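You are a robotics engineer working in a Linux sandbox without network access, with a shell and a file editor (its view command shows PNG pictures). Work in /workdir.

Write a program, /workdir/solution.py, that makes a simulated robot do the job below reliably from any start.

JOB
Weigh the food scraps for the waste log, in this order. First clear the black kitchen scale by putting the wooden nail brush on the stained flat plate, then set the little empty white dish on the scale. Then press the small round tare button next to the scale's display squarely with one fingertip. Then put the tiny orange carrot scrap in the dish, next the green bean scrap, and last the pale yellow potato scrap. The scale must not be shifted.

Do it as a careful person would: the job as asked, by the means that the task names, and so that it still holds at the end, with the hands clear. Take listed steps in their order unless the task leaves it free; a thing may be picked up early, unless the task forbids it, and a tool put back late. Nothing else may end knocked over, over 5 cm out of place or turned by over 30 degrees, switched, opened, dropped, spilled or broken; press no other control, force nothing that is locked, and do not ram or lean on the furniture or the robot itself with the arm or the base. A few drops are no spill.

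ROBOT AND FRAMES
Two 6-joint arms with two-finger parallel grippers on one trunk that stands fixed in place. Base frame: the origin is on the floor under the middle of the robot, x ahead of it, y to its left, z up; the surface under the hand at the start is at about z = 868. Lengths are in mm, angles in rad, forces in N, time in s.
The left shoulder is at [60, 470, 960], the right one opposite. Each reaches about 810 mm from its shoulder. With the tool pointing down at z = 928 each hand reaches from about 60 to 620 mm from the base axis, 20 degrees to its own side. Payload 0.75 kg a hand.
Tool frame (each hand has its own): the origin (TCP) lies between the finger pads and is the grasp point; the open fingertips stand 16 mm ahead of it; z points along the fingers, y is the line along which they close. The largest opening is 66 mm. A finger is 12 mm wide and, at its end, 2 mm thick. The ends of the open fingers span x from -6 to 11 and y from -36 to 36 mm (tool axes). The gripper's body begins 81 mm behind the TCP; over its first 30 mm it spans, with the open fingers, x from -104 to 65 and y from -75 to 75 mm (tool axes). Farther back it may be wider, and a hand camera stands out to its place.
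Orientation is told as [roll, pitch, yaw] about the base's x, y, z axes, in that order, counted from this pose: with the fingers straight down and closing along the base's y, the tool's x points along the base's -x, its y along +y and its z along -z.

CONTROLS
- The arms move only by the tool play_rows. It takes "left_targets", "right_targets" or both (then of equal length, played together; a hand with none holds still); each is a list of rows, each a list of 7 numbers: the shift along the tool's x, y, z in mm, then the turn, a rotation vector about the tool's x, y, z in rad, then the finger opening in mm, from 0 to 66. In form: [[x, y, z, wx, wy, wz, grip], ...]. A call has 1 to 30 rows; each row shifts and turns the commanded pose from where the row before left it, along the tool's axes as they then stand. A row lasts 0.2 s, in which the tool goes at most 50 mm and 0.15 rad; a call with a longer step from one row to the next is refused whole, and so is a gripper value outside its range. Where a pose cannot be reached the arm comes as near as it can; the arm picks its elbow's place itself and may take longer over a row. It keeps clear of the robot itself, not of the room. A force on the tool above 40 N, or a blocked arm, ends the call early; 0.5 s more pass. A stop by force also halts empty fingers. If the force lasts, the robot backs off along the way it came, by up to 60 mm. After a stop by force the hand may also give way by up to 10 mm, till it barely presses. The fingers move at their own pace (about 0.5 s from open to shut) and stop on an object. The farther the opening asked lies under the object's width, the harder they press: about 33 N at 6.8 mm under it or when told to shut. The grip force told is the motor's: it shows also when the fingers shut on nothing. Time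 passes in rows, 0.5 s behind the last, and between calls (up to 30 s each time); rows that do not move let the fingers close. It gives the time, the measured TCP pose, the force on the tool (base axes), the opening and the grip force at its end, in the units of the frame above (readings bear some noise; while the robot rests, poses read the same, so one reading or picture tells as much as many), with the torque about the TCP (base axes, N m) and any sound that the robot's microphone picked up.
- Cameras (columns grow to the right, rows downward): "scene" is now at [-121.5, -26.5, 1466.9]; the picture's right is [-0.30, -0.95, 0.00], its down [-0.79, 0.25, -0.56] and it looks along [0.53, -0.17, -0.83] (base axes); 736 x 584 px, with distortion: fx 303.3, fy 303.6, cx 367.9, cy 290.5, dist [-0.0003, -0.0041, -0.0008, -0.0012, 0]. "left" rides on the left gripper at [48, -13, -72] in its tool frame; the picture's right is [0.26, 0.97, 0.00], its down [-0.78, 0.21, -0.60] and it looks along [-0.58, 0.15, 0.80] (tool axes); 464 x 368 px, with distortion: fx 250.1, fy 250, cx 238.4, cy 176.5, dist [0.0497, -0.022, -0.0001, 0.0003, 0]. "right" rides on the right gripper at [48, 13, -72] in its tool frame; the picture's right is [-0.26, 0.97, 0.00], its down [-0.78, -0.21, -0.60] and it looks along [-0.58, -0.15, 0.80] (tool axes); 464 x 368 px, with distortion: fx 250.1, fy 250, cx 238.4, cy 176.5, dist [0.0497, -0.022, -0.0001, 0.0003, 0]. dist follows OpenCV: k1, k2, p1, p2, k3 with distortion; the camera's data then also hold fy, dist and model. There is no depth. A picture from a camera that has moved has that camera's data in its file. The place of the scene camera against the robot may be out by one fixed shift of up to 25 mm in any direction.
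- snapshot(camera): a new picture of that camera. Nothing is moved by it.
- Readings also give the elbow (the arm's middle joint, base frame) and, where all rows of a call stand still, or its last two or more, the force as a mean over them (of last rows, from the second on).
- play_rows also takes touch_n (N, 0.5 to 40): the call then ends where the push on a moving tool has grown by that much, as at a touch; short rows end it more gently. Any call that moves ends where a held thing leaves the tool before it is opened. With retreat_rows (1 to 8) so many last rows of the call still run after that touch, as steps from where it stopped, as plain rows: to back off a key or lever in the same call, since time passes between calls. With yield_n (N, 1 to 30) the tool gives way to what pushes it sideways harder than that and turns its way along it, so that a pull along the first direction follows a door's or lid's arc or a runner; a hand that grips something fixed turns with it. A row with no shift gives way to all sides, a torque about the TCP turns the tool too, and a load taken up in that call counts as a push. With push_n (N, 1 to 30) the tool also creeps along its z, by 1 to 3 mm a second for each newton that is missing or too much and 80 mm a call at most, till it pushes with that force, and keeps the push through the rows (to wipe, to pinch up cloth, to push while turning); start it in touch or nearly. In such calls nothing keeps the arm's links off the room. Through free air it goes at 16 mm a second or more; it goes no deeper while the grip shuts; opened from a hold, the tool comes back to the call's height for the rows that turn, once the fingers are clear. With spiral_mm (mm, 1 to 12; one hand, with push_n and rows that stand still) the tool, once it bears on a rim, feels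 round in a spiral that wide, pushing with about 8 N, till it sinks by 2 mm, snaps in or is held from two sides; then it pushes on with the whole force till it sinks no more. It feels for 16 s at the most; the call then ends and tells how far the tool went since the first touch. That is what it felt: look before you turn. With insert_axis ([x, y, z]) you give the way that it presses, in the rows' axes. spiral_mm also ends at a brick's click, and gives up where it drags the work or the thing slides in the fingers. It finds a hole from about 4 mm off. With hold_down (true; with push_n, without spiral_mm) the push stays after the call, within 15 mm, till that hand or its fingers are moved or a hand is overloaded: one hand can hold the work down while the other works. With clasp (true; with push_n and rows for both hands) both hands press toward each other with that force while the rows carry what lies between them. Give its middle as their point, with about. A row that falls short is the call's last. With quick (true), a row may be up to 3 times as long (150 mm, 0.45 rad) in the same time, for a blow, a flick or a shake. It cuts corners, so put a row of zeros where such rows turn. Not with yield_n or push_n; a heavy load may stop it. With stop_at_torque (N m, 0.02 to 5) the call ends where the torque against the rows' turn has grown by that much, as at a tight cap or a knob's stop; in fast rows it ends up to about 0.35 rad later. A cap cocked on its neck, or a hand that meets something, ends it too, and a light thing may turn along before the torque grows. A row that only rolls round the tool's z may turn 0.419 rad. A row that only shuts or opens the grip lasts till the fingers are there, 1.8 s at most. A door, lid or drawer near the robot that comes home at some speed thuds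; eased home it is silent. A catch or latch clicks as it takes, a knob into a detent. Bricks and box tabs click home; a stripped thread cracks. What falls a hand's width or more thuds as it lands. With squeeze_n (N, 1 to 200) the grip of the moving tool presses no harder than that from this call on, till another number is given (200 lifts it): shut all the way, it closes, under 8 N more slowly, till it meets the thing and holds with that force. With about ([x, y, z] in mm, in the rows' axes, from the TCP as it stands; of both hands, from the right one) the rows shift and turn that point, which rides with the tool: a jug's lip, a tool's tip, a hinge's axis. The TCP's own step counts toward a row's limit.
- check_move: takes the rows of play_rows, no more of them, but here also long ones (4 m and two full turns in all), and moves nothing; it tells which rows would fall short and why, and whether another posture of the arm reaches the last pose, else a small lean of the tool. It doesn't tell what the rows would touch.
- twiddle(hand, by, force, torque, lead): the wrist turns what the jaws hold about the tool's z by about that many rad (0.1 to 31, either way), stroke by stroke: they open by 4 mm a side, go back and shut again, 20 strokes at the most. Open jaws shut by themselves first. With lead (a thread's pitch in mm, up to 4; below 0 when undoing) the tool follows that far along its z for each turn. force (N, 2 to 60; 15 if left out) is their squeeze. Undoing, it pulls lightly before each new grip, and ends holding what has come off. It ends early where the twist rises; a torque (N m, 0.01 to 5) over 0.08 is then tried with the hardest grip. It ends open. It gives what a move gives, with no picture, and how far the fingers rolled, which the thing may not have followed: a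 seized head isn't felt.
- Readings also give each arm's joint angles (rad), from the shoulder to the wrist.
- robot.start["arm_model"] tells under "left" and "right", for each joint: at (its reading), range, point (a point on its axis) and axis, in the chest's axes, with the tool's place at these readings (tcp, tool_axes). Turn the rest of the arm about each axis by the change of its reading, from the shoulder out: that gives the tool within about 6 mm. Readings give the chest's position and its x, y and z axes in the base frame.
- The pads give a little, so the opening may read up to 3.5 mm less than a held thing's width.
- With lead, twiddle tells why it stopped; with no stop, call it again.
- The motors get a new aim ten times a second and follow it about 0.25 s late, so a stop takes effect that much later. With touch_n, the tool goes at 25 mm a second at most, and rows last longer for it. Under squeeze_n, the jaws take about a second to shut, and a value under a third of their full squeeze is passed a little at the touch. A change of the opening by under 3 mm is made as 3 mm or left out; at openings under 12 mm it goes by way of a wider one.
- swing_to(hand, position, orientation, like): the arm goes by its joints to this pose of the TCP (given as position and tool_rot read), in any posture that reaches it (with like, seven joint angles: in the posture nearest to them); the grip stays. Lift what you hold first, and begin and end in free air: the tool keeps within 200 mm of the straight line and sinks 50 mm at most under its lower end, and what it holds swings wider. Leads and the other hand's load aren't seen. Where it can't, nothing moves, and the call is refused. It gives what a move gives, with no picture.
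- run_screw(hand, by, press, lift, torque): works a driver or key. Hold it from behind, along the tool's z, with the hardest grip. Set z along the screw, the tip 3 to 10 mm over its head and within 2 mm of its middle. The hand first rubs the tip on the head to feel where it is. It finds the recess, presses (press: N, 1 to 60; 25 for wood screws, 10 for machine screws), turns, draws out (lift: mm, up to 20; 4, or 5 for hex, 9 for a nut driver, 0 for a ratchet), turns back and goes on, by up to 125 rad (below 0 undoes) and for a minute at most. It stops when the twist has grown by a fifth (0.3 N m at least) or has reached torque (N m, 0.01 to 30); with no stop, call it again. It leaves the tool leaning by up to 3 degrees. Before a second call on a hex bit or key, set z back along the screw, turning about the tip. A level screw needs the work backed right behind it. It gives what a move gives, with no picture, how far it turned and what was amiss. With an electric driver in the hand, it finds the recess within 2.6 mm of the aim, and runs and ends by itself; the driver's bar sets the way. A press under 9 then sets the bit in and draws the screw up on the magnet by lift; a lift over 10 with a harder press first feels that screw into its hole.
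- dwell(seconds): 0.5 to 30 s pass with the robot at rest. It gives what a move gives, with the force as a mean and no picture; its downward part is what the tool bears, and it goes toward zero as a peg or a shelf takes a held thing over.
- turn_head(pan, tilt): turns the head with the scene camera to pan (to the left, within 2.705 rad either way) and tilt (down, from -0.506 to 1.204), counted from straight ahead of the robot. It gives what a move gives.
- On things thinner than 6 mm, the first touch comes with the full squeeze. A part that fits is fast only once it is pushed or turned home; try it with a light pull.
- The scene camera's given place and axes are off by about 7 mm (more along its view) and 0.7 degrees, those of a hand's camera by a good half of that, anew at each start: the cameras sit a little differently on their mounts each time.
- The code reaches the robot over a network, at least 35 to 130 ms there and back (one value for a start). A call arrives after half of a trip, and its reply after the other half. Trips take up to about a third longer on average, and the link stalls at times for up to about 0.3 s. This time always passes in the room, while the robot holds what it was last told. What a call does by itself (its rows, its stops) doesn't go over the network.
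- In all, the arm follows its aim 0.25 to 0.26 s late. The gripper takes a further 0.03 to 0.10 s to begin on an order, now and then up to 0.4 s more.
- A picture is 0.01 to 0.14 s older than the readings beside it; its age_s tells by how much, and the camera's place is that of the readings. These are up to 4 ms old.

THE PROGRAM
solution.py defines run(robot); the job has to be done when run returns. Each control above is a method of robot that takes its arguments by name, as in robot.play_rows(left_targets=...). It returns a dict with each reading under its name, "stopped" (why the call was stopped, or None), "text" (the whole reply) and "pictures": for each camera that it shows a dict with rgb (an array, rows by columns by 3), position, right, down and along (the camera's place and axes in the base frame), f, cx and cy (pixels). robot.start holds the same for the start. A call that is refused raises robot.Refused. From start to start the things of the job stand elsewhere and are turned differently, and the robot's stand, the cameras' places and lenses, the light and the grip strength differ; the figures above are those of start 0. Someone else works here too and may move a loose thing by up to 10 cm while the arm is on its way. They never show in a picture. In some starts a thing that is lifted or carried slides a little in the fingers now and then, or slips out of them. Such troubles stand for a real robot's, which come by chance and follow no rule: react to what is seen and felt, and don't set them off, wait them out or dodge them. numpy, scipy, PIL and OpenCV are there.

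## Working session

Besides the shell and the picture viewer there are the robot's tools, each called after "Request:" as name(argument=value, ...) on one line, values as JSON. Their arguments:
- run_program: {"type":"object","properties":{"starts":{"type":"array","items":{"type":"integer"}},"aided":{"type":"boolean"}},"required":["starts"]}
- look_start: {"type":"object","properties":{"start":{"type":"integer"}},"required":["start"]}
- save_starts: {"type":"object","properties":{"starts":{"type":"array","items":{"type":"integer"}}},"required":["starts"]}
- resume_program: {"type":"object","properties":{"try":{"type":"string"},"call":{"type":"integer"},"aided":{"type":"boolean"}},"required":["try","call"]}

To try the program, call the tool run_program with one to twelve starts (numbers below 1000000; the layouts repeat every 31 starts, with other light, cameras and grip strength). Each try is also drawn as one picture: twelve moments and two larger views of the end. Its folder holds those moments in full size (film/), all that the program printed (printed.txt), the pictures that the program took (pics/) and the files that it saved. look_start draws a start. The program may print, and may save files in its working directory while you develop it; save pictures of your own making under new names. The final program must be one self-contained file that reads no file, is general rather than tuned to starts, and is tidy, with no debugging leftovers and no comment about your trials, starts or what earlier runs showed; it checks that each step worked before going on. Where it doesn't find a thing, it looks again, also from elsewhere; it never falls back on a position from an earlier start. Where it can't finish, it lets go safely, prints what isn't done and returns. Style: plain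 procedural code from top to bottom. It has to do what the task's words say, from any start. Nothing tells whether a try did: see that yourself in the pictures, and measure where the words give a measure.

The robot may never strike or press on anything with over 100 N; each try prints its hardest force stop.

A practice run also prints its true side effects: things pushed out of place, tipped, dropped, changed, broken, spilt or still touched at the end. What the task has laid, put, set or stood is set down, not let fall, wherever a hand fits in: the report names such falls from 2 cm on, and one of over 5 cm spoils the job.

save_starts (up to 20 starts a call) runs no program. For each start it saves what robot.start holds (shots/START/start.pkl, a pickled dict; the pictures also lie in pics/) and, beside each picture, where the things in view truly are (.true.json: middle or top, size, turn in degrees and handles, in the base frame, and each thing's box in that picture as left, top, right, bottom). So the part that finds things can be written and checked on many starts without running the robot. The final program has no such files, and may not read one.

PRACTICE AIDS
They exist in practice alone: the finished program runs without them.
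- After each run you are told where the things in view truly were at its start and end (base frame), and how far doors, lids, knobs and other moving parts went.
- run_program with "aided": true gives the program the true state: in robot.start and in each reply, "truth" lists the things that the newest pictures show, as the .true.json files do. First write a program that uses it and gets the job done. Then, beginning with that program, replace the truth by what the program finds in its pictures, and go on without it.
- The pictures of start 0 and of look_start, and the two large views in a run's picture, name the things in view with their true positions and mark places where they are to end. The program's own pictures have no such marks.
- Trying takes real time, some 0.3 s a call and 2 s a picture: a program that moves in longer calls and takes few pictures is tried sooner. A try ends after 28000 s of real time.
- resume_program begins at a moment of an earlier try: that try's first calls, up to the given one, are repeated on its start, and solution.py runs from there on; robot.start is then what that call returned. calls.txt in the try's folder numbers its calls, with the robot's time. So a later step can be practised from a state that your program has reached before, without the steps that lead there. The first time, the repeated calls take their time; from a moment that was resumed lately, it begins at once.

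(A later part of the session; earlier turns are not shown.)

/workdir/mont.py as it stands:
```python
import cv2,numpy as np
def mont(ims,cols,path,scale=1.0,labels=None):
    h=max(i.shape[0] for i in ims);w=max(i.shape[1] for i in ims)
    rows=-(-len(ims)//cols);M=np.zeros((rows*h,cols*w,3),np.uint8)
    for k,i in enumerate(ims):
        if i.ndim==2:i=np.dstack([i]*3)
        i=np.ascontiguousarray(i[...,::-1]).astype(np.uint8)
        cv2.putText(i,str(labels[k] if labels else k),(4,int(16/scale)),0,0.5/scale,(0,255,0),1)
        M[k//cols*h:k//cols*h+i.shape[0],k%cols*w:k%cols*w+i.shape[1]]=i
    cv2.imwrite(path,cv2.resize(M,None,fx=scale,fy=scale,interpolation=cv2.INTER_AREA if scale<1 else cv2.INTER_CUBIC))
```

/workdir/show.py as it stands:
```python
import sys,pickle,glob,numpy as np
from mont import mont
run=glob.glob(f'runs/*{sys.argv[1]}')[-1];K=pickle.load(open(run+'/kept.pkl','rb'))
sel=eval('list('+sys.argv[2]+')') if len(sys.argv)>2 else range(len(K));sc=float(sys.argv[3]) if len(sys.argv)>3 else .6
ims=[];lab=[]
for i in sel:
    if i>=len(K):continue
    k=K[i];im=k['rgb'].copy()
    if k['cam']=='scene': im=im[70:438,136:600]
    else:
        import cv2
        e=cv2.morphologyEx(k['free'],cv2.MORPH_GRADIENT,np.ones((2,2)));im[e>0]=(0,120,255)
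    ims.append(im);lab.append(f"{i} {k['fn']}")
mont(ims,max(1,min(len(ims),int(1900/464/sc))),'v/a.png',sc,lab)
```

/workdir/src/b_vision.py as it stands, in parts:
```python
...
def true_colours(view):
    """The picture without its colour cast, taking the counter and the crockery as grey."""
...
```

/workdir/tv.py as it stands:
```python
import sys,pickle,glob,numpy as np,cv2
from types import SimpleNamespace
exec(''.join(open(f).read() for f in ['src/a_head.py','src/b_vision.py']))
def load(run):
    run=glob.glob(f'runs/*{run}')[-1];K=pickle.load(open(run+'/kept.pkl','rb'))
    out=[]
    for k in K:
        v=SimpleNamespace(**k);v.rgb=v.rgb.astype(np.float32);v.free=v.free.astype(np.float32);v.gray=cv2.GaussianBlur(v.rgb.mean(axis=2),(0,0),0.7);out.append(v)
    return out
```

```bash
cd /workdir && grep -v "^2" runs/017_start21/log.txt | cut -c1-230 | grep -v "^1" | tail -130 | head -130
```

```text
0 #196 290s dish e[-1.2  0.5] 886.00 off pan 10.28 
0 #197 290s scraps bean e[-0.4  2.8] 0.31 117.62 
0 #199 296s nearby [('bean', 'e[-1.7  0. ]', 113)] 
0 #199 296s scrap plan right [-58.5 112.6   0.   10. ] reach 164.65 25.75 room 11.67 9.28 
0 #202 302s scrap seen 20 (e[-2.5  1.7] (15.67 10.44) 79.37 0.46) 
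0 #204 305s scrap seen 0 (e[-2.5  2. ] (15.45 10.45) 79.91 0.47) 
0 #218 317s touch right at 883.4 in 892.00 870.00 steps [ 1.9  1.5  1.5  1.9  1.1 -0.  -0.  -0. ] trail 10.12 push 17.90 6.30 
0 #218 317s z fix 0.56 -0.46 
0 #220 318s off [ 1.5 -1.3] [ 1.3 -1.4] (14.84 10.51) 
0 #221 320s pinch 9.40 
0 #224 330s INJECT bean 73.33 
0 #229 338s in dish [('carrot', array([23.5,  6.8]), 25, 0.64)] true [array([22.,  6.])] 
0 #231 344s dish e[-1.1  0.5] 886.00 off pan 10.22 
0 #232 344s scraps bean e[ 2.4 -0.8] 0.23 -175.19 
0 #232 344s uncover right 111.24 14.71 23.55 
0 #234 352s adopt right q 0.97 share 0.81 lean [ 1.7 -0.2  0. ] shift [-22.2  17.2   0.9] vs truth [-3.3  1.   0.9] dyaw -0.68 
0 #245 376s dish e[-1.8  1.1] 886.00 off pan 18.58 
0 #246 376s scraps bean e[2.6 1.8] 0.32 -160.52 
0 #248 384s adopt right q 0.90 share 0.75 lean [ 1.7 -0.2  0. ] shift [-22.6  17.2   0.7] vs truth [-3.6  1.   0.7] dyaw -0.67 
0 #250 390s nearby [('carrot', 'e[0.4 2.1]', 50), ('bean', 'e[0.3 1.4]', -148)] 
0 #250 390s scrap plan right [ -65.2 -147.5  -10.    10. ] reach 37.54 14.88 room 10.81 9.28 
0 #254 402s scrap seen 20 (e[-2.1  1.1] (18.31 11.88) 79.58 0.46) 
0 #256 404s scrap seen 0 (e[-2.3  1.4] (18.36 11.78) 79.46 0.43) 
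0 #267 414s touch right at 902.3 in 910.00 888.00 steps [ 2.3  0.9  2.3  0.3  2.6  0.5 -0.   0.2] trail 8.83 push 14.30 4.30 
0 #267 414s z fix -0.33 0.73 
0 #273 427s adopt right q 0.90 share 0.75 lean [ 1.8 -0.3  0. ] shift [-22.5  17.4   0.9] vs truth [-3.6  1.2  0.9] dyaw -0.68 
0 #275 433s dish e[-1.8  1.2] 886.00 off pan 18.64 
0 #276 433s scraps bean e[2.6 1.8] 0.32 -160.53 
0 #278 440s adopt right q 0.90 share 0.75 lean [ 1.7 -0.2  0. ] shift [-22.1  17.4   0.8] vs truth [-3.2  1.2  0.8] dyaw -0.67 
0 #280 446s nearby [('carrot', 'e[0.8 2.7]', 49), ('bean', 'e[0.6 1.7]', -147)] 
0 #280 446s scrap plan right [ -65.2 -146.9  -10.    10. ] reach 37.61 15.22 room 10.83 9.28 
0 #284 458s scrap seen 20 (e[-1.7  1.6] (18.21 11.90) 79.72 0.46) 
0 #286 460s scrap seen 0 (e[-1.9  1.8] (18.18 11.90) 79.69 0.43) 
0 #295 469s touch right at 902.5 in 910.00 888.00 steps [ 2.   1.4  1.2  1.1  2.2  0.1  0.1 -0. ] trail 9.06 push 16.90 6.50 
0 #295 469s z fix -0.53 0.84 
0 #301 481s adopt right q 0.89 share 0.75 lean [ 1.8 -0.2  0. ] shift [-22.4  17.5   1. ] vs truth [-3.5  1.3  1. ] dyaw -0.72 
0 #303 487s dish e[-1.9  1.1] 886.00 off pan 18.63 
0 #304 487s scraps bean e[2.6 1.8] 0.32 -160.52 
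0 #306 494s adopt right q 0.90 share 0.75 lean [ 1.7 -0.2  0. ] shift [-22.3  17.6   0.8] vs truth [-3.4  1.3  0.8] dyaw -0.69 
0 #308 500s nearby [('carrot', 'e[0.9 2.5]', 49), ('bean', 'e[0.5 1.8]', -147)] 
0 #308 500s scrap plan right [ -65.2 -147.2  -10.    10. ] reach 37.67 15.39 room 10.62 9.28 
0 #312 512s scrap seen 20 (e[-1.7  1.8] (18.36 11.74) 79.75 0.45) 
0 #314 514s scrap seen 0 (e[-2.   1.9] (18.11 11.80) 79.48 0.43) 
0 #325 525s touch right at 902.7 in 910.00 888.00 steps [ 2.8  1.6  1.3  0.8  1.7  0.5  0.5 -0. ] trail 8.73 push 14.10 4.50 
0 #325 525s z fix -0.70 0.80 
0 #331 536s adopt right q 0.90 share 0.75 lean [ 1.7 -0.3  0. ] shift [-22.5  17.4   1. ] vs truth [-3.6  1.2  1. ] dyaw -0.70 
0 #333 542s dish e[-1.8  1.1] 886.00 off pan 18.56 
0 #334 542s scraps bean e[2.5 2. ] 0.32 -143.61 
0 #336 550s adopt right q 0.90 share 0.75 lean [ 1.8 -0.3  0. ] shift [-22.3  17.5   0.9] vs truth [-3.3  1.3  0.9] dyaw -0.66 
0 #338 555s nearby [('carrot', 'e[0.7 3. ]', 50), ('bean', 'e[0.3 2.1]', -148)] 
0 #338 555s scrap plan right [ -65.2 -147.5  -10.    10. ] reach 37.26 15.07 room 10.19 9.28 
0 #342 568s scrap seen 20 (e[-1.7  1.9] (18.23 11.86) 79.62 0.45) 
0 #344 570s scrap seen 0 (e[-2.  2.] (18.39 11.69) 79.49 0.43) 
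0 #353 579s touch right at 902.6 in 910.00 888.00 steps [ 1.3  1.7  1.5  0.9  2.8  0.1  0.1 -0. ] trail 9.11 push 14.60 5.30 
0 #353 579s z fix -0.55 0.85 
0 #359 590s adopt right q 0.90 share 0.75 lean [ 1.8 -0.3  0. ] shift [-22.4  17.4   0.7] vs truth [-3.4  1.2  0.7] dyaw -0.68 
0 #361 596s dish e[-1.7  1.2] 886.00 off pan 18.57 
0 #362 596s scraps bean e[2.8 2. ] 0.32 -152.32 
0 #364 604s adopt right q 0.89 share 0.75 lean [ 1.8 -0.2  0. ] shift [-22.5  17.4   0.9] vs truth [-3.6  1.2  0.9] dyaw -0.64 
0 #366 610s nearby [('carrot', 'e[0.6 2.7]', 50), ('bean', 'e[-0.1  1.8]', -147)] 
0 #366 610s scrap plan right [ -65.2 -147.3  -10.    10. ] reach 37.67 14.97 room 10.24 9.28 
0 #370 622s scrap seen 20 (e[-2.3  1.7] (18.17 11.91) 79.71 0.46) 
0 #372 625s scrap seen 0 (e[-2.3  2. ] (18.03 11.78) 79.60 0.43) 
0 #382 634s touch right at 902.8 in 910.00 888.00 steps [0.8 2.2 0.8 1.8 1.9 1.5 0.4 0.1] trail 7.40 push 12.10 3.90 
0 #382 634s z fix -0.76 0.87 
0 #384 635s off [0.6 0.9] [0.5 0.9] (17.66 11.45) 
0 #385 637s pinch 15.80 
0 #386 637s way [array([312.1,  47.7, 947.2])] 
0 #390 648s dish under ([ 0.1 -0. ] 0.33 887.50) 
0 #402 660s touch right at 912.1 in 920.20 901.20 steps [ 2.1  0.7  2.1  1.2  0.4  0.5  0.1 -0. ] trail 10.36 push 14.20 5.70 
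0 #403 661s release at [-1.8  0.4  1.2] 15.70 spot [ -7.2 -14.3] 
0 #409 671s in dish [('carrot', array([21.7,  4.7]), 25, 0.65), ('bean', array([ -7.8, -11.1]), 79, 0.44)] true [array([22.,  5.]), array([ -7., -11.])] 
0 #411 677s dish e[-1.7  1.3] 886.00 off pan 20.52 
0 #412 677s scraps potato e[2.6 2.2] 0.32 -175.92 
0 #414 684s adopt right q 0.92 share 0.75 lean [ 1.7 -0.2  0. ] shift [-22.4  17.7   1. ] vs truth [-3.4  1.5  1. ] dyaw -0.65 
0 #416 690s nearby [('potato', 'e[0.3 1.4]', -168)] 
0 #416 690s scrap plan right [  94.3 -167.8    0.    20. ] reach 47.66 30.36 room 14.00 6.64 
0 #419 694s scrap seen 20 (e[-0.2  0.8] (16.81 10.54) 44.12 0.42) 
0 #421 696s scrap seen 0 (e[0.3 1.5] (17.15 10.36) 43.93 0.43) 
0 #430 705s touch right at 885.6 in 892.00 870.00 steps [ 2.1  1.7  1.   1.2  1.2 -0.  -0.  -0. ] trail 9.75 push 12.40 5.80 
0 #430 705s z fix -1.64 1.04 
0 #432 705s off [-0.1 -1.7] [-0.1 -1.7] (16.91 10.18) 
0 #433 708s pinch 16.00 
0 #436 713s INJECT potato 71.00 
0 #441 723s in dish [('carrot', array([24.1,  4.4]), 25, 0.63), ('bean', array([ -5.2, -11.6]), 79, 0.43)] true [array([22.,  5.]), array([ -7., -11.])] 
0 #443 729s dish e[-1.7  1.3] 886.00 off pan 20.54 
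0 #444 729s scraps potato e[3.  1.5] 0.33 174.79 
0 #446 736s adopt right q 0.90 share 0.75 lean [ 1.7 -0.2  0. ] shift [-22.3  17.6   0.9] vs truth [-3.3  1.4  0.9] dyaw -0.67 
0 #449 744s nearby [('carrot', 'e[0.9 3.2]', 52), ('bean', 'e[0.2 3.2]', 149), ('potato', 'e[1.4 1.6]', 165)] 
0 #449 744s scrap plan right [111.7 164.6  20.   20. ] reach 9.96 30.43 room 15.72 6.64 
0 #452 748s scrap seen 20 None 
0 #456 757s adopt right q 0.89 share 0.74 lean [ 1.8 -0.3  0. ] shift [-22.4  17.2   0.8] vs truth [-3.5  1.   0.8] dyaw -0.72 
0 #458 763s dish e[-1.8  1.2] 886.00 off pan 20.50 
0 #459 763s scraps potato e[3.  1.2] 0.34 179.05 
0 #459 763s uncover right 111.94 8.22 23.49 
0 #461 770s adopt right q 0.90 share 0.74 lean [ 1.7 -0.4  0. ] shift [-22.4  16.9   0.4] vs truth [-3.5  0.7  0.4] dyaw -0.67 
0 #472 794s dish e[-1.1  2. ] 886.00 off pan 25.60 
0 #473 794s scraps potato e[3.  1.2] 0.34 179.06 
0 #476 803s adopt left q 0.93 share 0.75 lean [ 0.3 -0.4  0. ] shift [-19.2  11.9   0.5] vs truth [-0.3 -4.4  0.5] dyaw 1.52 
0 #478 808s nearby [('carrot', 'e[-1.4 -2.1]', 46), ('bean', 'e[-1.4 -3. ]', 164), ('potato', 'e[ 0.6 -2.9]', 172)] 
0 #478 808s scrap plan left [-58.8 172.1  10.    0. ] reach -0.29 61.69 room 5.52 11.00 
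0 #482 816s scrap seen 20 (e[-0.2 -2.1] (18.06 11.70) 43.79 0.42) 
0 #484 819s scrap seen 0 (e[-0.  -2.4] (17.58 11.10) 43.73 0.42) 
0 #493 827s touch left at 904.9 in 911.20 889.20 steps [2.  4.1 0.1 0.8 1.7 0.3 1.5 1.1] trail 7.29 push 15.30 6.30 
0 #493 827s z fix -1.70 0.49 
0 #495 828s off [-2.6  0.5] [-1.7  1.2] (16.31 8.49) 
0 #496 832s pinch 4.30 
0 #497 832s way [array([309. ,  77.6, 946. ])] 
0 #501 836s dish under None 
0 #515 854s touch left at 903.0 in 912.09 893.09 steps [ 1.1  1.   1.1  1.7  1.1  0.1 -0.  -0. ] trail 12.40 push 17.80 7.40 
0 #521 865s in dish [('carrot', array([21.4,  6.9]), 26, 0.65), ('bean', array([-9.4, -9.7]), 79, 0.45)] true [array([24.,  2.]), array([ -7., -14.])] 
0 #523 871s dish e[-3.   0.5] 886.00 off pan 33.68 
0 #524 871s scraps potato e[2.7 1.7] 0.32 146.89 
0 #526 878s adopt left q 0.85 share 0.68 lean [ 0.4 -0.4  0. ] shift [-18.8  12.    0.3] vs truth [ 0.1 -4.2  0.3] dyaw 1.41 
0 #528 882s nearby [('carrot', 'e[-1.4 -1.8]', 52), ('bean', 'e[-1.3 -2.7]', 164), ('potato', 'e[ 1.1 -2.6]', 131)] 
0 #528 882s scrap plan left [-59.4 130.6  10.    0. ] reach 6.00 69.22 room 6.97 11.00 
0 #531 890s scrap seen 20 (e[ 0.5 -1.3] (18.07 12.79) 43.88 0.42) 
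0 #533 892s scrap seen 0 (e[ 1.1 -1.9] (17.39 12.42) 43.96 0.41) 
0 #542 900s touch left at 904.6 in 911.20 889.20 steps [ 2.1  1.5  0.6  2.1  1.6  0.4  0.1 -0. ] trail 10.44 push 12.90 6.50 
0 #542 900s z fix -1.36 0.27 
0 #544 901s off [-0.9  0.7] [-1.6  0.7] (16.38 11.45) 
0 #545 904s pinch 9.40 
0 #546 904s way [array([304.2,  84.1, 946. ])] 
0 #549 909s dish under ([ 2.8 -1.5] 0.37 886.43) 
0 #559 919s touch left at 910.1 in 919.00 900.00 steps [2.5 0.6 1.9 0.8 1.7 1.2 0.2 0.7] trail 8.97 push 15.20 6.60 
0 #560 920s release at [1.  0.3 0.3] 9.00 spot [-8.8 13.3] 
0 #566 930s in dish [('carrot', array([26.6,  1. ]), 26, 0.65), ('bean', array([ -4.2, -15.6]), 79, 0.45), ('potato', array([-6.4, 15.5]), 44, 0.41)] true [array([24.,  1.]), array([ -6., -15.]), array([-7., 17.])] 
0 #569 935s plate e[5.5 0.6] brush e[1.8 0.9] apart 4.66 
0 #570 935s dish e[-1.7 -0.2] 886.00 off pan 33.84 
0 #572 942s in dish [('carrot', array([26.7,  0.7]), 26, 0.65), ('bean', array([ -4.2, -16.1]), 79, 0.45), ('potato', array([-6.5, 15.3]), 44, 0.41)] true [array([24.,  1.]), array([ -6., -15.]), array([-7., 17.])] 
```

```bash
cd /workdir && grep "^1" runs/017_start21/log.txt | grep pic | awk '{print $2,$5,$6,$7}' | sed -n '55,80p' | tr '\n' ';'
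```

```text
#234 54 right register;#238 55 right uncover;#240 56 right uncover;#245 57 scene search;#246 58 scene search;#248 59 right register;#250 60 right scraps_around;#254 61 right straddle_scrap;#256 62 right straddle_scrap;#269 63 right take_scrap;#273 64 right register;#275 65 scene search;#276 66 scene search;#278 67 right register;#280 68 right scraps_around;#284 69 right straddle_scrap;#286 70 right straddle_scrap;#297 71 right take_scrap;#301 72 right register;#303 73 scene search;#304 74 scene search;#306 75 right register;#308 76 right scraps_around;#312 77 right straddle_scrap;#314 78 right straddle_scrap;#327 79 right take_scrap;
```

```bash
cd /workdir && python3 show.py 017_start21 "[60,61,62,63,71,79]" 1.2
```

```text
(no output)
```

View /workdir/v/a.png

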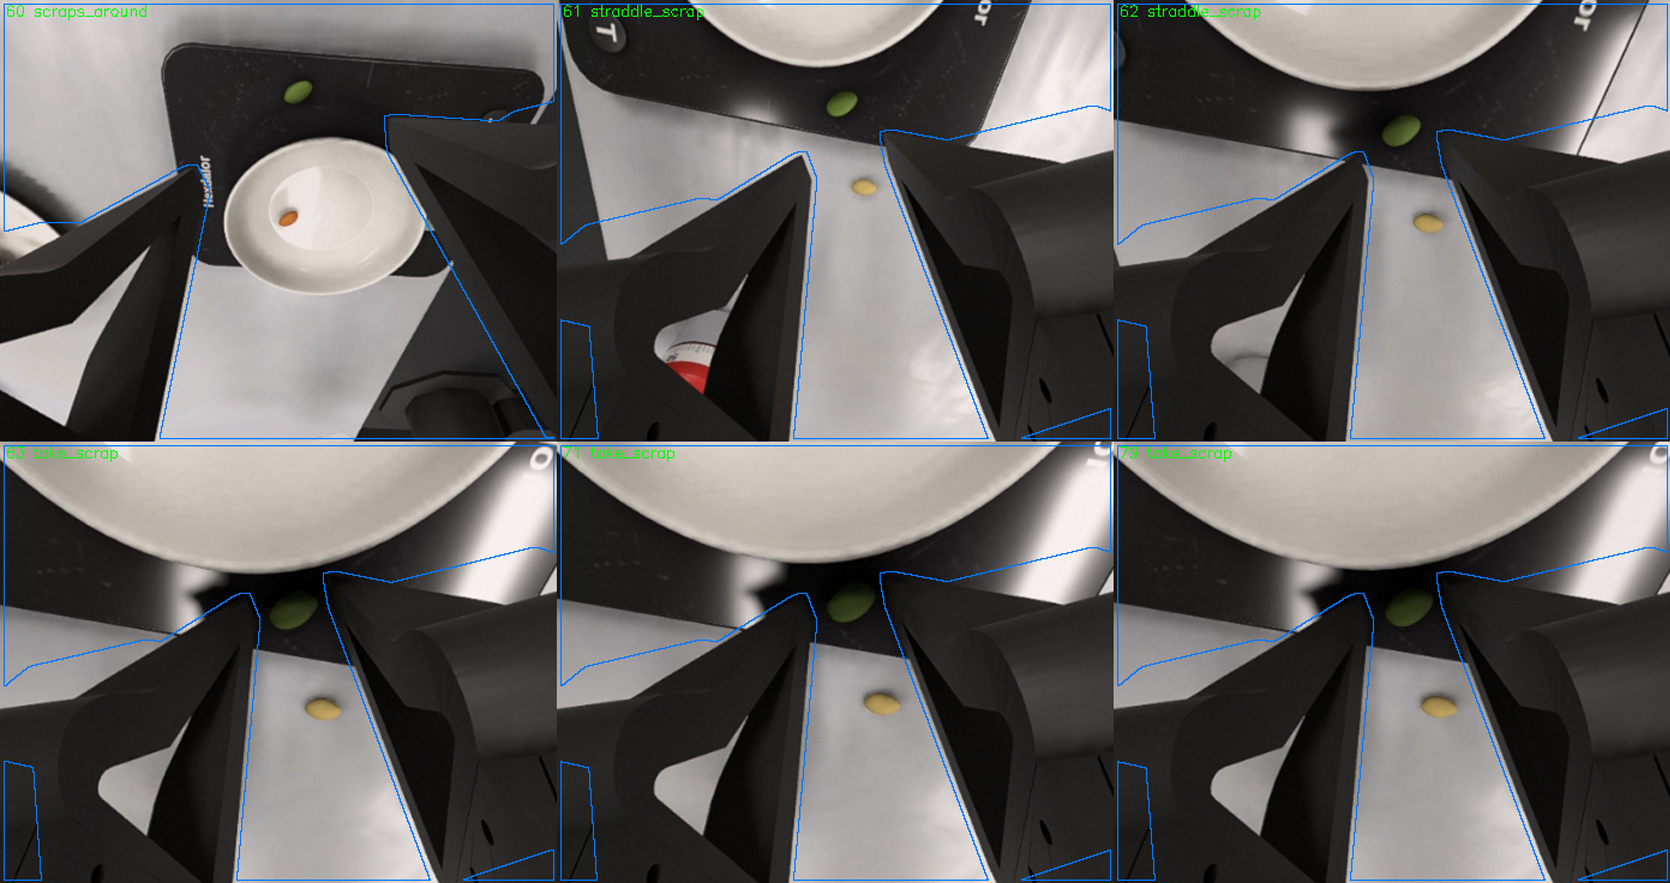

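```bash
cd /workdir && cat > /tmp/t1.py <<'E'
from tv import *
V=load('017_start21')
for i in (62,63,71,79):
    v=V[i];rgb=true_colours(v)
    tint = (np.maximum(rgb[..., 0], rgb[..., 1]) - rgb[..., 2]) / (rgb.max(axis=2) + 25)
    m=tint>0.13
    n,lab,st,c=cv2.connectedComponentsWithStats(m.astype(np.uint8))
    for k in range(1,n):
        if st[k,4]>50: print(i,c[k],st[k],rgb[lab==k].max(axis=1).mean(),np.percentile(tint[lab==k],85))
E
PYTHONPATH=. python3 /tmp/t1.py; cat t_sc.py; grep "^0" runs/017_start10/log.txt | cut -c1-200 | sed -n '50,175p'
```

```text
from tv import *
np.set_printoptions(precision=1,suppress=True)
for run in sorted(glob.glob('runs/01[3-9]*')):
    K=load(run[5:]);o=[];ref=None
    for i,v in enumerate(K):
        if v.cam!='scene' or v.fn not in('search','put_brush'): continue
        if v.fn=='put_brush':
            f=find_outline(v,PLATE,COUNTER_Z,WORK_MIDDLE,WORK_SPAN,lean_doubt=0.004)
            t=np.array(v.truth['used plate']['centre'][:2])-v.offset[:2]
            o.append('PL '+('None' if f is None else '%s %.2f %.2f'%(f.place-t,f.share,f.quality)));continue
        if i%4: continue
        if ref is None: ref=find_outline(v,SCALE,COUNTER_Z,WORK_MIDDLE,WORK_SPAN,np.radians(np.arange(-60,61,3)))
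        f=find_outline(v,SCALE,COUNTER_Z,ref.place,120,ref.yaw+np.radians(np.arange(-30,31,3)))
        o.append('None' if f is None else '%.1f/%.2f'%(distance(f.place,ref.place),f.share))
    print(run[5:],' '.join(o[:14]))
0 #135 224s adopt right q 0.91 share 0.75 lean [ 2.7 -2.7  0. ] shift [ 5.5 19.1  5.6] vs truth [-2.6 -0.3  5.6] dyaw 4.05 
0 #138 232s nearby [('carrot', 'e[ 1.1 -1.3]', 78)] 
0 #138 232s scrap plan right [126.5  77.5  35.   20. ] reach 0.24 35.21 room 7.81 6.64 
0 #142 238s scrap seen 20 (e[-0.4 -3.9] (17.73 12.72) 24.30 0.64) 
0 #144 240s scrap seen 0 (e[-0.7 -5.4] (16.78 11.89) 23.77 0.64) 
0 #172 265s touch right at 903.8 in 911.87 889.87 steps [-0.   1.3  0.1  0.1  1.6  0.2  0.1 -0. ] trail 6.18 push 7.90 4.50 
0 #172 265s z fix 0.06 5.55 
0 #174 266s off [-2.9  2.2] [-3.9  2.4] (15.36 10.84) 
0 #175 269s pinch 13.60 
0 #176 269s way [array([365.5,  43.4, 947.9])] 
0 #177 271s play right 8 [417.  -22.3 913.4] [0. 0. 0.] [-6.5, -5.0, -1.6] 0.60 stopped in row 3 (right hand): the held thing left the tool; the commanded pose is now the measured one 
0 #182 283s in dish [] true [] 
0 #184 289s dish e[-0.6 -0.7] 886.00 off pan 6.77 
0 #185 289s scraps carrot e[ 7.1 -2.9] 0.32 -141.19 
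0 #187 297s adopt right q 0.89 share 0.75 lean [ 2.7 -2.7  0. ] shift [ 5.6 18.9  5.7] vs truth [-2.5 -0.5  5.7] dyaw 4.05 
0 #190 305s nearby [('carrot', 'e[ 0.5 -1. ]', 108)] 
0 #190 305s scrap plan right [126.7 107.9  42.   20. ] reach 2.70 35.03 room 6.13 6.64 
0 #194 312s scrap seen 20 (e[-1.6 -3.3] (13.83 10.99) 24.51 0.66) 
0 #196 314s scrap seen 0 (e[-1.6 -4.2] (12.80 10.07) 23.61 0.63) 
0 #209 326s touch right at 904.2 in 911.44 889.44 steps [ 1.4  1.4  1.8  1.7  1.1  0.1  0.2 -0. ] trail 15.50 push 10.30 5.30 
0 #209 326s z fix -0.78 5.67 
0 #211 327s off [-4.5 -0.4] [-6.3 -0.3] (11.10 8.62) 
0 #216 334s scrap seen 20 (e[-1.9 -3.4] (13.94 11.18) 24.50 0.66) 
0 #218 336s scrap seen 0 (e[-0.2 -5.1] (13.05 10.27) 23.88 0.64) 
0 #230 347s touch right at 903.6 in 911.44 889.44 steps [ 1.3  1.5  1.9  0.8  1.8  0.8  0.1 -0. ] trail 14.08 push 11.00 5.50 
0 #230 347s z fix -0.21 4.89 
0 #232 348s off [-1.8 -1.2] [-3.2 -0. ] (11.09 8.43) 
0 #233 352s pinch 5.60 
0 #234 352s way [array([365.5,  43.4, 947.9])] 
0 #237 359s dish under ([ 3.9 -4.8] 0.31 884.96) 
0 #252 374s touch right at 911.9 in 920.87 901.87 steps [ 2.2  1.1  1.5  1.3  0.9  0.1 -0.  -0. ] trail 17.01 push 5.10 5.00 
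0 #253 375s release at [-1.6  0.2  3.2] 5.40 spot [16.   0.6] 
0 #259 384s in dish [('carrot', array([13. ,  7.4]), 24, 0.64)] true [array([12.,  7.])] 
0 #261 390s dish e[-0.3 -0.4] 886.00 off pan 6.45 
0 #262 390s scraps bean e[-1.2  2.8] 0.30 129.67 
0 #264 396s nearby [('bean', 'e[ 4.3 -5.5]', 120)] 
0 #264 396s scrap plan right [110.2 120.2   0.   10. ] reach 153.83 21.65 room 12.52 9.28 
0 #267 403s scrap seen 20 (e[ 4.2 -5.7] (16.09 9.83) 80.66 0.46) 
0 #269 406s scrap seen 0 (e[ 3.7 -5.9] (16.24 9.84) 80.62 0.45) 
0 #279 415s touch right at 887.6 in 892.00 870.00 steps [ 0.7  1.6  1.6  1.3  1.7  1.8  0.1 -0. ] trail 12.30 push 14.20 5.70 
0 #279 415s z fix -3.56 4.68 
0 #281 416s off [-1.7 -2.2] [-1.8 -2.1] (15.78 9.31) 
0 #282 419s pinch 9.20 
0 #285 425s INJECT bean 81.27 
0 #290 433s in dish [('carrot', array([10.5,  5.9]), 24, 0.64)] true [array([12.,  7.])] 
0 #292 439s dish e[-0.2 -0.4] 886.00 off pan 6.43 
0 #293 439s scraps bean e[0.7 2.6] 0.27 147.90 
0 #293 439s uncover right 64.75 31.66 23.81 
0 #295 446s adopt right q 0.88 share 0.75 lean [ 2.7 -2.7  0. ] shift [ 5.4 19.   5.7] vs truth [-2.7 -0.3  5.7] dyaw 4.07 
0 #305 468s dish e[-4.6 -1.8] 886.00 off pan 32.48 
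0 #306 468s scraps bean e[1.5 2.6] 0.28 91.16 
0 #308 476s adopt right q 0.71 share 0.60 lean [2.5 0.7 0. ] shift [ 9.1 30.   9.5] vs truth [ 1.  10.6  9.5] dyaw 4.24 
0 #310 480s nearby [('carrot', 'e[-2.9  4. ]', 63), ('bean', 'e[5.6 1. ]', 112)] 
0 #310 480s scrap plan right [ 73.7 112.3  10.   10. ] reach 80.73 15.62 room 11.65 9.28 
0 #313 483s scrap seen 20 (e[4.8 2.1] (18.45 12.01) 80.20 0.45) 
0 #315 486s scrap seen 0 (e[6.3 4.5] (18.20 11.65) 80.21 0.45) 
0 #327 497s touch right at 908.7 in 911.20 889.20 steps [ 0.9  1.3  1.8  1.6  1.2  0.1 -0.   0.1] trail 16.03 push 15.40 8.50 
0 #327 497s z fix -5.44 9.52 
0 #329 498s off [-4.1 -0.6] [-2.7 -1. ] (16.88 10.28) 
0 #332 502s scrap seen 20 (e[ 3.6 -0. ] (17.80 11.67) 80.22 0.45) 
0 #334 504s scrap seen 0 (e[4.2 1.3] (17.43 11.25) 80.21 0.45) 
0 #346 515s touch right at 903.4 in 911.20 889.20 steps [ 1.2  2.1  1.7  1.7  1.2  0.9  0.4 -0. ] trail 13.85 push 15.00 6.40 
0 #346 515s z fix -0.15 4.07 
0 #348 516s off [ 0.9 -3.6] [ 3.2 -3.5] (16.66 10.05) 
0 #349 520s pinch 0.00 
0 #355 530s adopt right q 0.72 share 0.59 lean [2.8 1.1 0. ] shift [ 9.9 30.9 11.2] vs truth [ 1.8 11.5 11.2] dyaw 4.35 
0 #357 536s dish e[-5.8 -1.9] 886.00 off pan 32.32 
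0 #358 536s scraps bean e[1.6 1.9] 0.34 170.29 
0 #360 543s adopt right q 0.69 share 0.58 lean [1.9 1.6 0. ] shift [ 4.2 33.4 12.4] vs truth [-3.8 14.  12.4] dyaw 4.18 
0 #362 548s nearby [('carrot', 'e[-8.6  5.4]', 64), ('bean', 'e[-0.2  4.4]', 171)] 
0 #362 548s scrap plan right [ 84.9 170.8  20.   10. ] reach 98.00 20.66 room 12.61 9.28 
0 #365 552s scrap seen 20 (e[-3.1  7. ] (18.38 11.72) 80.20 0.45) 
0 #367 555s scrap seen 0 (e[-0.6 10.8] (18.65 11.64) 80.35 0.44) 
0 #377 564s touch right at 911.0 in 911.87 889.87 steps [ 1.3 -0.3  1.8  0.7  1.7 -0.  -0.  -0. ] trail 14.78 push 10.10 4.90 
0 #377 564s z fix -7.15 12.45 
0 #379 565s off [-8.6 -0.4] [-6.6 -1.4] (16.97 10.40) 
0 #382 569s scrap seen 20 (e[-4.5  2. ] (17.52 11.29) 80.34 0.45) 
0 #384 571s scrap seen 0 (e[-3.3  4.6] (17.35 10.91) 80.16 0.44) 
0 #399 585s touch right at 903.7 in 911.87 889.87 steps [ 0.6  1.2  1.8  1.6  1.7  0.7 -0.   0.1] trail 14.72 push 10.50 6.10 
0 #399 585s z fix 0.21 5.30 
0 #401 586s off [-2.8 -2.4] [-0.3 -3.2] (16.42 10.20) 
0 #402 588s pinch 14.40 
0 #403 588s way [array([353.5,  60.7, 947.2])] 
0 #404 590s play right 8 [353.3 -43.8 919.5] [0. 0. 0.] [1.5, -0.4, 0.8] 0.80 stopped in row 3 (right hand): the held thing left the tool; the commanded pose is now the measured one 
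0 #407 595s dish under ([5.7 9.1] 0.32 885.19) 
0 #418 608s touch right at 912.1 in 920.20 901.20 steps [1.6 1.9 1.6 1.1 2.6 0.1 0.3 0.1] trail 11.28 push 14.60 10.80 
0 #419 609s release at [-1.5 -0.9  3.3] 0.80 spot [ -6.8 -14.5] 
0 #425 617s in dish [('carrot', array([ 8. , 12.4]), 24, 0.65)] true [array([11.,  7.])] 
0 #427 623s dish e[-5.8 -2.3] 886.00 off pan 31.89 
0 #428 623s scraps bean e[1.9 1.4] 0.33 172.66 
0 #430 631s adopt right q 0.74 share 0.56 lean [2.9 1.1 0. ] shift [10.7 30.4 11. ] vs truth [ 2.6 11.  11. ] dyaw 4.38 
0 #432 636s nearby [('carrot', 'e[-3.1  4.8]', 65), ('bean', 'e[5.1 2.8]', 170)] 
0 #432 636s scrap plan right [ 85.6 170.5  20.   10. ] reach 97.17 19.30 room 12.99 9.28 
0 #435 640s scrap seen 20 (e[2.4 4.3] (18.21 11.57) 80.09 0.44) 
0 #437 642s scrap seen 0 (e[4.9 7.5] (18.32 11.35) 80.25 0.44) 
0 #445 650s touch right at 909.7 in 911.87 889.87 steps [1.4 0.2 1.1 0.8 0.8 0.7 0.1] trail 9.02 push 7.40 -0.90 
0 #445 650s z fix -5.80 10.98 
0 #447 651s off [-7.2  1.1] [-5.9 -0.1] (16.86 10.22) 
0 #450 655s scrap seen 20 (e[1.4 0.5] (17.37 11.16) 80.38 0.44) 
0 #452 657s scrap seen 0 (e[3.1 2.4] (17.17 10.74) 80.22 0.44) 
0 #466 670s touch right at 903.7 in 911.87 889.87 steps [ 1.7  0.4  0.8  1.3  1.8  0.4 -0.   0.1] trail 12.08 push 12.60 6.00 
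0 #466 670s z fix 0.21 5.18 
0 #468 671s off [-2.2  0.7] [-0.8 -0.3] (16.40 10.23) 
0 #469 677s pinch 14.00 
0 #470 677s way [array([353.4,  60.2, 947.2])] 
0 #476 688s in dish [('carrot', array([13.9, 12.1]), 24, 0.64)] true [array([11.,  7.])] 
0 #478 695s dish e[-6.7 -2. ] 886.00 off pan 32.15 
0 #479 695s scraps bean e[1.9 2. ] 0.34 160.27 
0 #481 702s adopt right q 0.68 share 0.56 lean [2.8 1.3 0. ] shift [10.1 31.  11.3] vs truth [ 2.  11.6 11.3] dyaw 4.47 
0 #483 707s nearby [('carrot', 'e[-3.4  4.6]', 66), ('bean', 'e[4.9 3.3]', 156)] 
0 #483 707s scrap plan right [ 85.9 155.7  20.   10. ] reach 98.71 20.55 room 12.21 9.28 
0 #486 711s scrap seen 20 (e[2. 5.] (18.08 11.52) 80.19 0.45) 
0 #488 713s scrap seen 0 (e[4.5 8.6] (18.14 11.38) 80.32 0.44) 
0 #497 722s touch right at 910.0 in 911.87 889.87 steps [ 1.7  0.9  0.6  1.6  0.9  0.2 -0.1 -0. ] trail 10.48 push 9.10 2.20 
0 #497 722s z fix -6.09 11.28 
0 #499 723s off [-6.4  1.1] [-5.4 -0.3] (16.63 10.26) 
0 #502 726s scrap seen 20 (e[1.3 1. ] (17.18 11.19) 80.11 0.45) 
0 #504 729s scrap seen 0 (e[2.7 3.1] (17.02 10.91) 80.16 0.45) 
0 #518 742s touch right at 903.7 in 911.87 889.87 steps [ 1.   2.   1.4  1.3  2.   0.7 -0.   0.2] trail 10.84 push 11.90 5.90 
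0 #518 742s z fix 0.22 5.19 
0 #520 743s off [-4.2  0.5] [-2.5 -0.8] (16.53 10.08) 
0 #523 746s scrap seen 20 (e[1.2 0.7] (17.27 11.19) 80.17 0.45) 
0 #525 749s scrap seen 0 (e[2.5 3.4] (17.15 10.79) 80.19 0.44) 
0 #539 762s touch right at 903.8 in 911.87 889.87 steps [ 1.3  0.5  1.7  1.6  1.9  0.2 -0.  -0. ] trail 12.11 push 14.60 7.10 
0 #539 762s z fix 0.09 5.41 
0 #541 762s off [-2.7  0.4] [-1. -1.] (16.56 10.22) Traceback (most recent call last):
  File "/tmp/t1.py", line 1, in <module>
    from tv import *
  File "/workdir/tv.py", line 1, in <module>
    import sys,pickle,glob,numpy as np,cv2
ModuleNotFoundError: No module named 'cv2'
```

```bash
cd /workdir && echo $PYTHONPATH; PYTHONPATH=.:$PYTHONPATH python3 /tmp/t1.py; grep "^1" runs/017_start10/log.txt | grep pic | awk '{print $2,$5,$6,$7}' | grep -n "register" | tr '\n' ';'; grep "^0" runs/017_start10/log.txt | cut -c1-200 | sed -n '176,260p'
```

```text
62 [239.31811895 108.46611342] [223  95  34  28 723] 63.95455 0.42996794
62 [261.56838906 185.84194529] [249 178  26  17 329] 156.65565 0.4206572
63 [243.901 140.757] [ 224  125   42   33 1000] 39.58329 0.3732008
63 [268.74772727 222.95      ] [254 214  31  19 440] 152.80882 0.41144845
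71 [244.76923077 134.27884615] [ 224  118   43   34 1040] 39.35709 0.37716517
71 [270.6689038  218.29306488] [256 209  31  19 447] 151.47835 0.41433024
79 [245.6996008  138.10978044] [ 225  122   43   34 1002] 38.601818 0.37806696
79 [270.73542601 220.89237668] [256 212  31  19 446] 148.53387 0.4142148
2:#8 1 left register;3:#13 2 right register;37:#135 36 right register;46:#187 45 right register;68:#295 67 right register;73:#308 72 right register;82:#355 81 right register;85:#360 84 right register;99:#430 98 right register;111:#481 110 right register;128:#571 127 right register;140:#623 139 right register;155:#697 154 right register;178:#799 177 right register;0 #542 769s pinch 14.20 
0 #543 769s way [array([352.5,  60.6, 947.2])] 
0 #546 774s dish under ([12.2  8.7] 0.38 886.70) 
0 #559 787s touch right at 912.7 in 920.20 901.20 steps [ 2.2  1.4  1.3  1.3  1.8 -0.1 -0.2 -0. ] trail 12.78 push 14.80 8.00 
0 #560 788s release at [1.6 2.4 1.6] 0.80 spot [ -6.8 -14.5] 
0 #566 797s in dish [('carrot', array([15.1, 10. ]), 24, 0.64)] true [array([10.,  8.])] 
0 #568 803s dish e[-8.5 -2.9] 886.00 off pan 29.21 
0 #569 803s scraps bean e[2.8 2.4] 0.31 141.75 
0 #571 810s adopt right q 0.67 share 0.54 lean [2.8 1.5 0. ] shift [10.2 31.2 11.6] vs truth [ 2.1 11.9 11.6] dyaw 4.52 
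0 #573 815s nearby [('carrot', 'e[-3.2  4. ]', 67), ('bean', 'e[5.4 3.3]', 148)] 
0 #573 815s scrap plan right [ 86.2 147.6  10.   10. ] reach 69.84 23.82 room 6.00 9.28 
0 #576 818s scrap seen 20 (e[4.8 4.5] (17.95 12.15) 80.15 0.45) 
0 #578 821s scrap seen 0 (e[7.  7.8] (18.15 11.92) 80.22 0.43) 
0 #588 830s touch right at 911.1 in 911.20 889.20 steps [-0.4  0.4  1.   0.1 -0.  -0.  -0.2  0.2] trail 14.18 push 18.40 inf 
0 #588 830s z fix -7.82 11.58 
0 #590 831s off [-7.1  1. ] [-5.7 -0.7] (16.75 10.72) 
0 #593 835s scrap seen 20 (e[ 3.8 -0.3] (17.23 11.55) 80.29 0.45) 
0 #595 837s scrap seen 0 (e[5.  1.7] (17.18 11.20) 80.26 0.44) 
0 #608 849s touch right at 903.5 in 911.20 889.20 steps [ 1.8  1.2  1.1  1.8  1.4  0.2 -0.  -0. ] trail 11.26 push 14.10 7.50 
0 #608 849s z fix -0.20 3.76 
0 #610 850s off [-2.8 -0.5] [-0.9 -1.8] (16.44 10.32) 
0 #611 856s pinch 11.80 
0 #612 856s way [array([352.7,  57.6, 947.2])] 
0 #618 868s in dish [('carrot', array([14.1, 12.1]), 24, 0.64)] true [array([10.,  8.])] 
0 #620 874s dish e[-8.7 -2.6] 886.00 off pan 29.47 
0 #621 874s scraps bean e[2.6 1.6] 0.31 136.63 
0 #623 881s adopt right q 0.70 share 0.57 lean [2.8 1.6 0. ] shift [10.2 31.9 11.5] vs truth [ 2.2 12.5 11.5] dyaw 4.56 
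0 #625 885s nearby [('carrot', 'e[-3.2  4.4]', 65), ('bean', 'e[5.2 3. ]', 138)] 
0 #625 885s scrap plan right [ 86.7 138.2  20.   10. ] reach 101.15 24.66 room 7.36 9.28 
0 #628 889s scrap seen 20 (e[2.1 5.1] (16.84 11.01) 80.46 0.43) 
0 #630 892s scrap seen 0 (e[4.7 8.9] (17.23 10.48) 80.38 0.43) 
0 #641 902s touch right at 910.0 in 911.87 889.87 steps [ 0.7  0.3  0.4  0.1 -0.   0.1 -0.2  0.2] trail 13.30 push 14.70 inf 
0 #641 902s z fix -6.11 11.53 
0 #643 903s off [-8.   0.5] [-6.3 -1.1] (15.95 9.17) 
0 #646 907s scrap seen 20 (e[1.7 0.9] (16.42 10.56) 80.47 0.43) 
0 #648 909s scrap seen 0 (e[2.7 3.5] (16.15 10.01) 80.48 0.42) 
0 #662 922s touch right at 904.1 in 911.87 889.87 steps [ 0.3  1.6  1.3  1.7  1.   0.1 -0.2  0.1] trail 11.28 push 11.80 6.10 
0 #662 922s z fix -0.21 5.41 
0 #664 923s off [-4.  -1.6] [-1.8 -3.3] (15.96 8.88) 
0 #667 926s scrap seen 20 (e[1.3 0.6] (16.38 10.53) 80.29 0.43) 
0 #669 929s scrap seen 0 (e[2.9 3.2] (16.00 9.83) 80.52 0.42) 
0 #682 940s touch right at 903.8 in 911.87 889.87 steps [ 1.1  1.3  0.4  2.3  1.   1.   0.1 -0. ] trail 10.45 push 15.80 5.00 
0 #682 940s z fix 0.10 5.21 
0 #684 941s off [-3.  -1.3] [-0.8 -2.5] (15.70 8.95) 
0 #685 944s pinch 8.40 
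0 #686 944s way [array([352.4,  57.9, 947.2])] 
0 #687 946s play right 8 [338.2 -37.3 923.4] [0. 0. 0.] [4.9, 4.9, 2.5] 0.00 stopped in row 4 (right hand): the held thing left the tool; the commanded pose is now the measured one 
0 #692 956s in dish [('carrot', array([15.3, 13.2]), 24, 0.63)] true [array([10.,  8.])] 
0 #694 962s dish e[-6.6 -2.6] 886.00 off pan 29.77 
0 #695 962s scraps bean e[1.7 1.6] 0.29 91.28 
0 #697 969s adopt right q 0.68 share 0.55 lean [2.9 1.5 0. ] shift [10.8 31.2 11.8] vs truth [ 2.7 11.8 11.8] dyaw 4.50 
0 #699 974s nearby [('carrot', 'e[-2.3  4.5]', 66), ('bean', 'e[5.4 2.9]', 108)] 
0 #699 974s scrap plan right [ 86.9 108.4  20.   10. ] reach 99.02 23.06 room 5.18 9.28 
0 #702 978s scrap seen 20 (e[1.9 5.1] (16.92 11.52) 80.40 0.43) 
0 #704 980s scrap seen 0 (e[4.3 8. ] (16.82 11.13) 80.62 0.43) 
0 #713 989s touch right at 910.5 in 911.87 889.87 steps [0.5 0.6 1.6 0.2 0.7 0.9 0.1 0.1] trail 11.25 push 11.20 3.10 
0 #713 989s z fix -6.56 11.75 
0 #715 990s off [-8.3  0.4] [-6.5 -1.6] (15.38 9.53) 
0 #718 993s scrap seen 20 (e[1.2 0.6] (16.40 11.09) 80.57 0.43) 
0 #720 996s scrap seen 0 (e[2.8 2.7] (16.02 10.52) 80.53 0.43) 
0 #735 1010s touch right at 903.6 in 911.87 889.87 steps [ 1.7  2.1  0.4  1.5  1.9  0.2 -0.  -0. ] trail 12.27 push 14.60 7.10 
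0 #735 1010s z fix 0.32 5.19 
0 #737 1010s off [-2.3 -0.3] [-0.3 -1.4] (15.21 9.37) 
0 #738 1013s pinch 8.60 
0 #739 1013s way [array([354.6,  57.9, 947.2])] 
0 #742 1018s dish under ([12.2  9.1] 0.37 886.98) 
0 #756 1032s touch right at 912.8 in 920.20 901.20 steps [2.  1.2 1.3 0.6 0.2 1.  0.1 0.3] trail 12.88 push 14.30 5.60 
0 #757 1033s release at [1.3 0.9 1.8] 8.60 spot [ -6.8 -14.5] 
0 #763 1042s in dish [('carrot', array([12.7, 11. ]), 24, 0.64), ('bean', array([-0.6, -7.2]), 80, 0.43)] true [array([10.,  8.]), array([ -5., -10.])] 
0 #765 1048s dish e[-4.7 -1.8] 886.00 off pan 28.75 
0 #768 1054s scraps potato e[ 2.3 -0. ] 0.41 85.57 
0 #770 1056s nearby [('potato', 'e[-1.3  4.4]', 85)] 
0 #770 1056s scrap plan right [ 0.3 84.8  0.  20. ] reach 200.98 36.10 room 14.73 6.64 
0 #773 1060s scrap seen 20 (e[1.  5.1] (16.92 10.23) 43.84 0.42) 
0 #775 1062s scrap seen 0 (e[4.5 6.8] (16.94 9.93) 43.21 0.42) 
0 #783 1070s touch right at 889.3 in 892.00 870.00 steps [ 1.1  1.3  1.3  1.5 -0.   0.1 -0. ] trail 8.71 push 21.80 10.40 
0 #783 1070s z fix -5.30 5.51 
0 #785 1071s off [-0.8  0.1] [0.3 0.4] (15.85 9.80) 
0 #786 1074s pinch 15.40 
0 #789 1081s INJECT potato 88.61 
0 #794 1088s in dish [('carrot', array([ 9.1, 10.2]), 24, 0.64), ('bean', array([-3.8, -7.6]), 80, 0.43)] true [array([10.,  8.]), array([ -5., -10.])] 
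0 #796 1094s dish e[-5.2 -2.1] 886.00 off pan 28.36 
0 #797 1094s scraps potato e[2.  1.7] 0.32 148.04 
0 #799 1101s adopt right q 0.72 share 0.59 lean [3.  0.4 0. ] shift [ 9.4 28.  10.5] vs truth [ 1.3  8.6 10.5] dyaw 4.46 
0 #801 1106s nearby [('carrot', 'e[-4.   2.8]', 69), ('bean', 'e[-3.6  2.4]', 76), ('potato', 'e[3.7 1.8]', 141)] 
```

```bash
cd /workdir && python3 show.py 017_start10 "[67,72,81,98]+list(range(100,108))" 1.0
```

```text
(no output)
```

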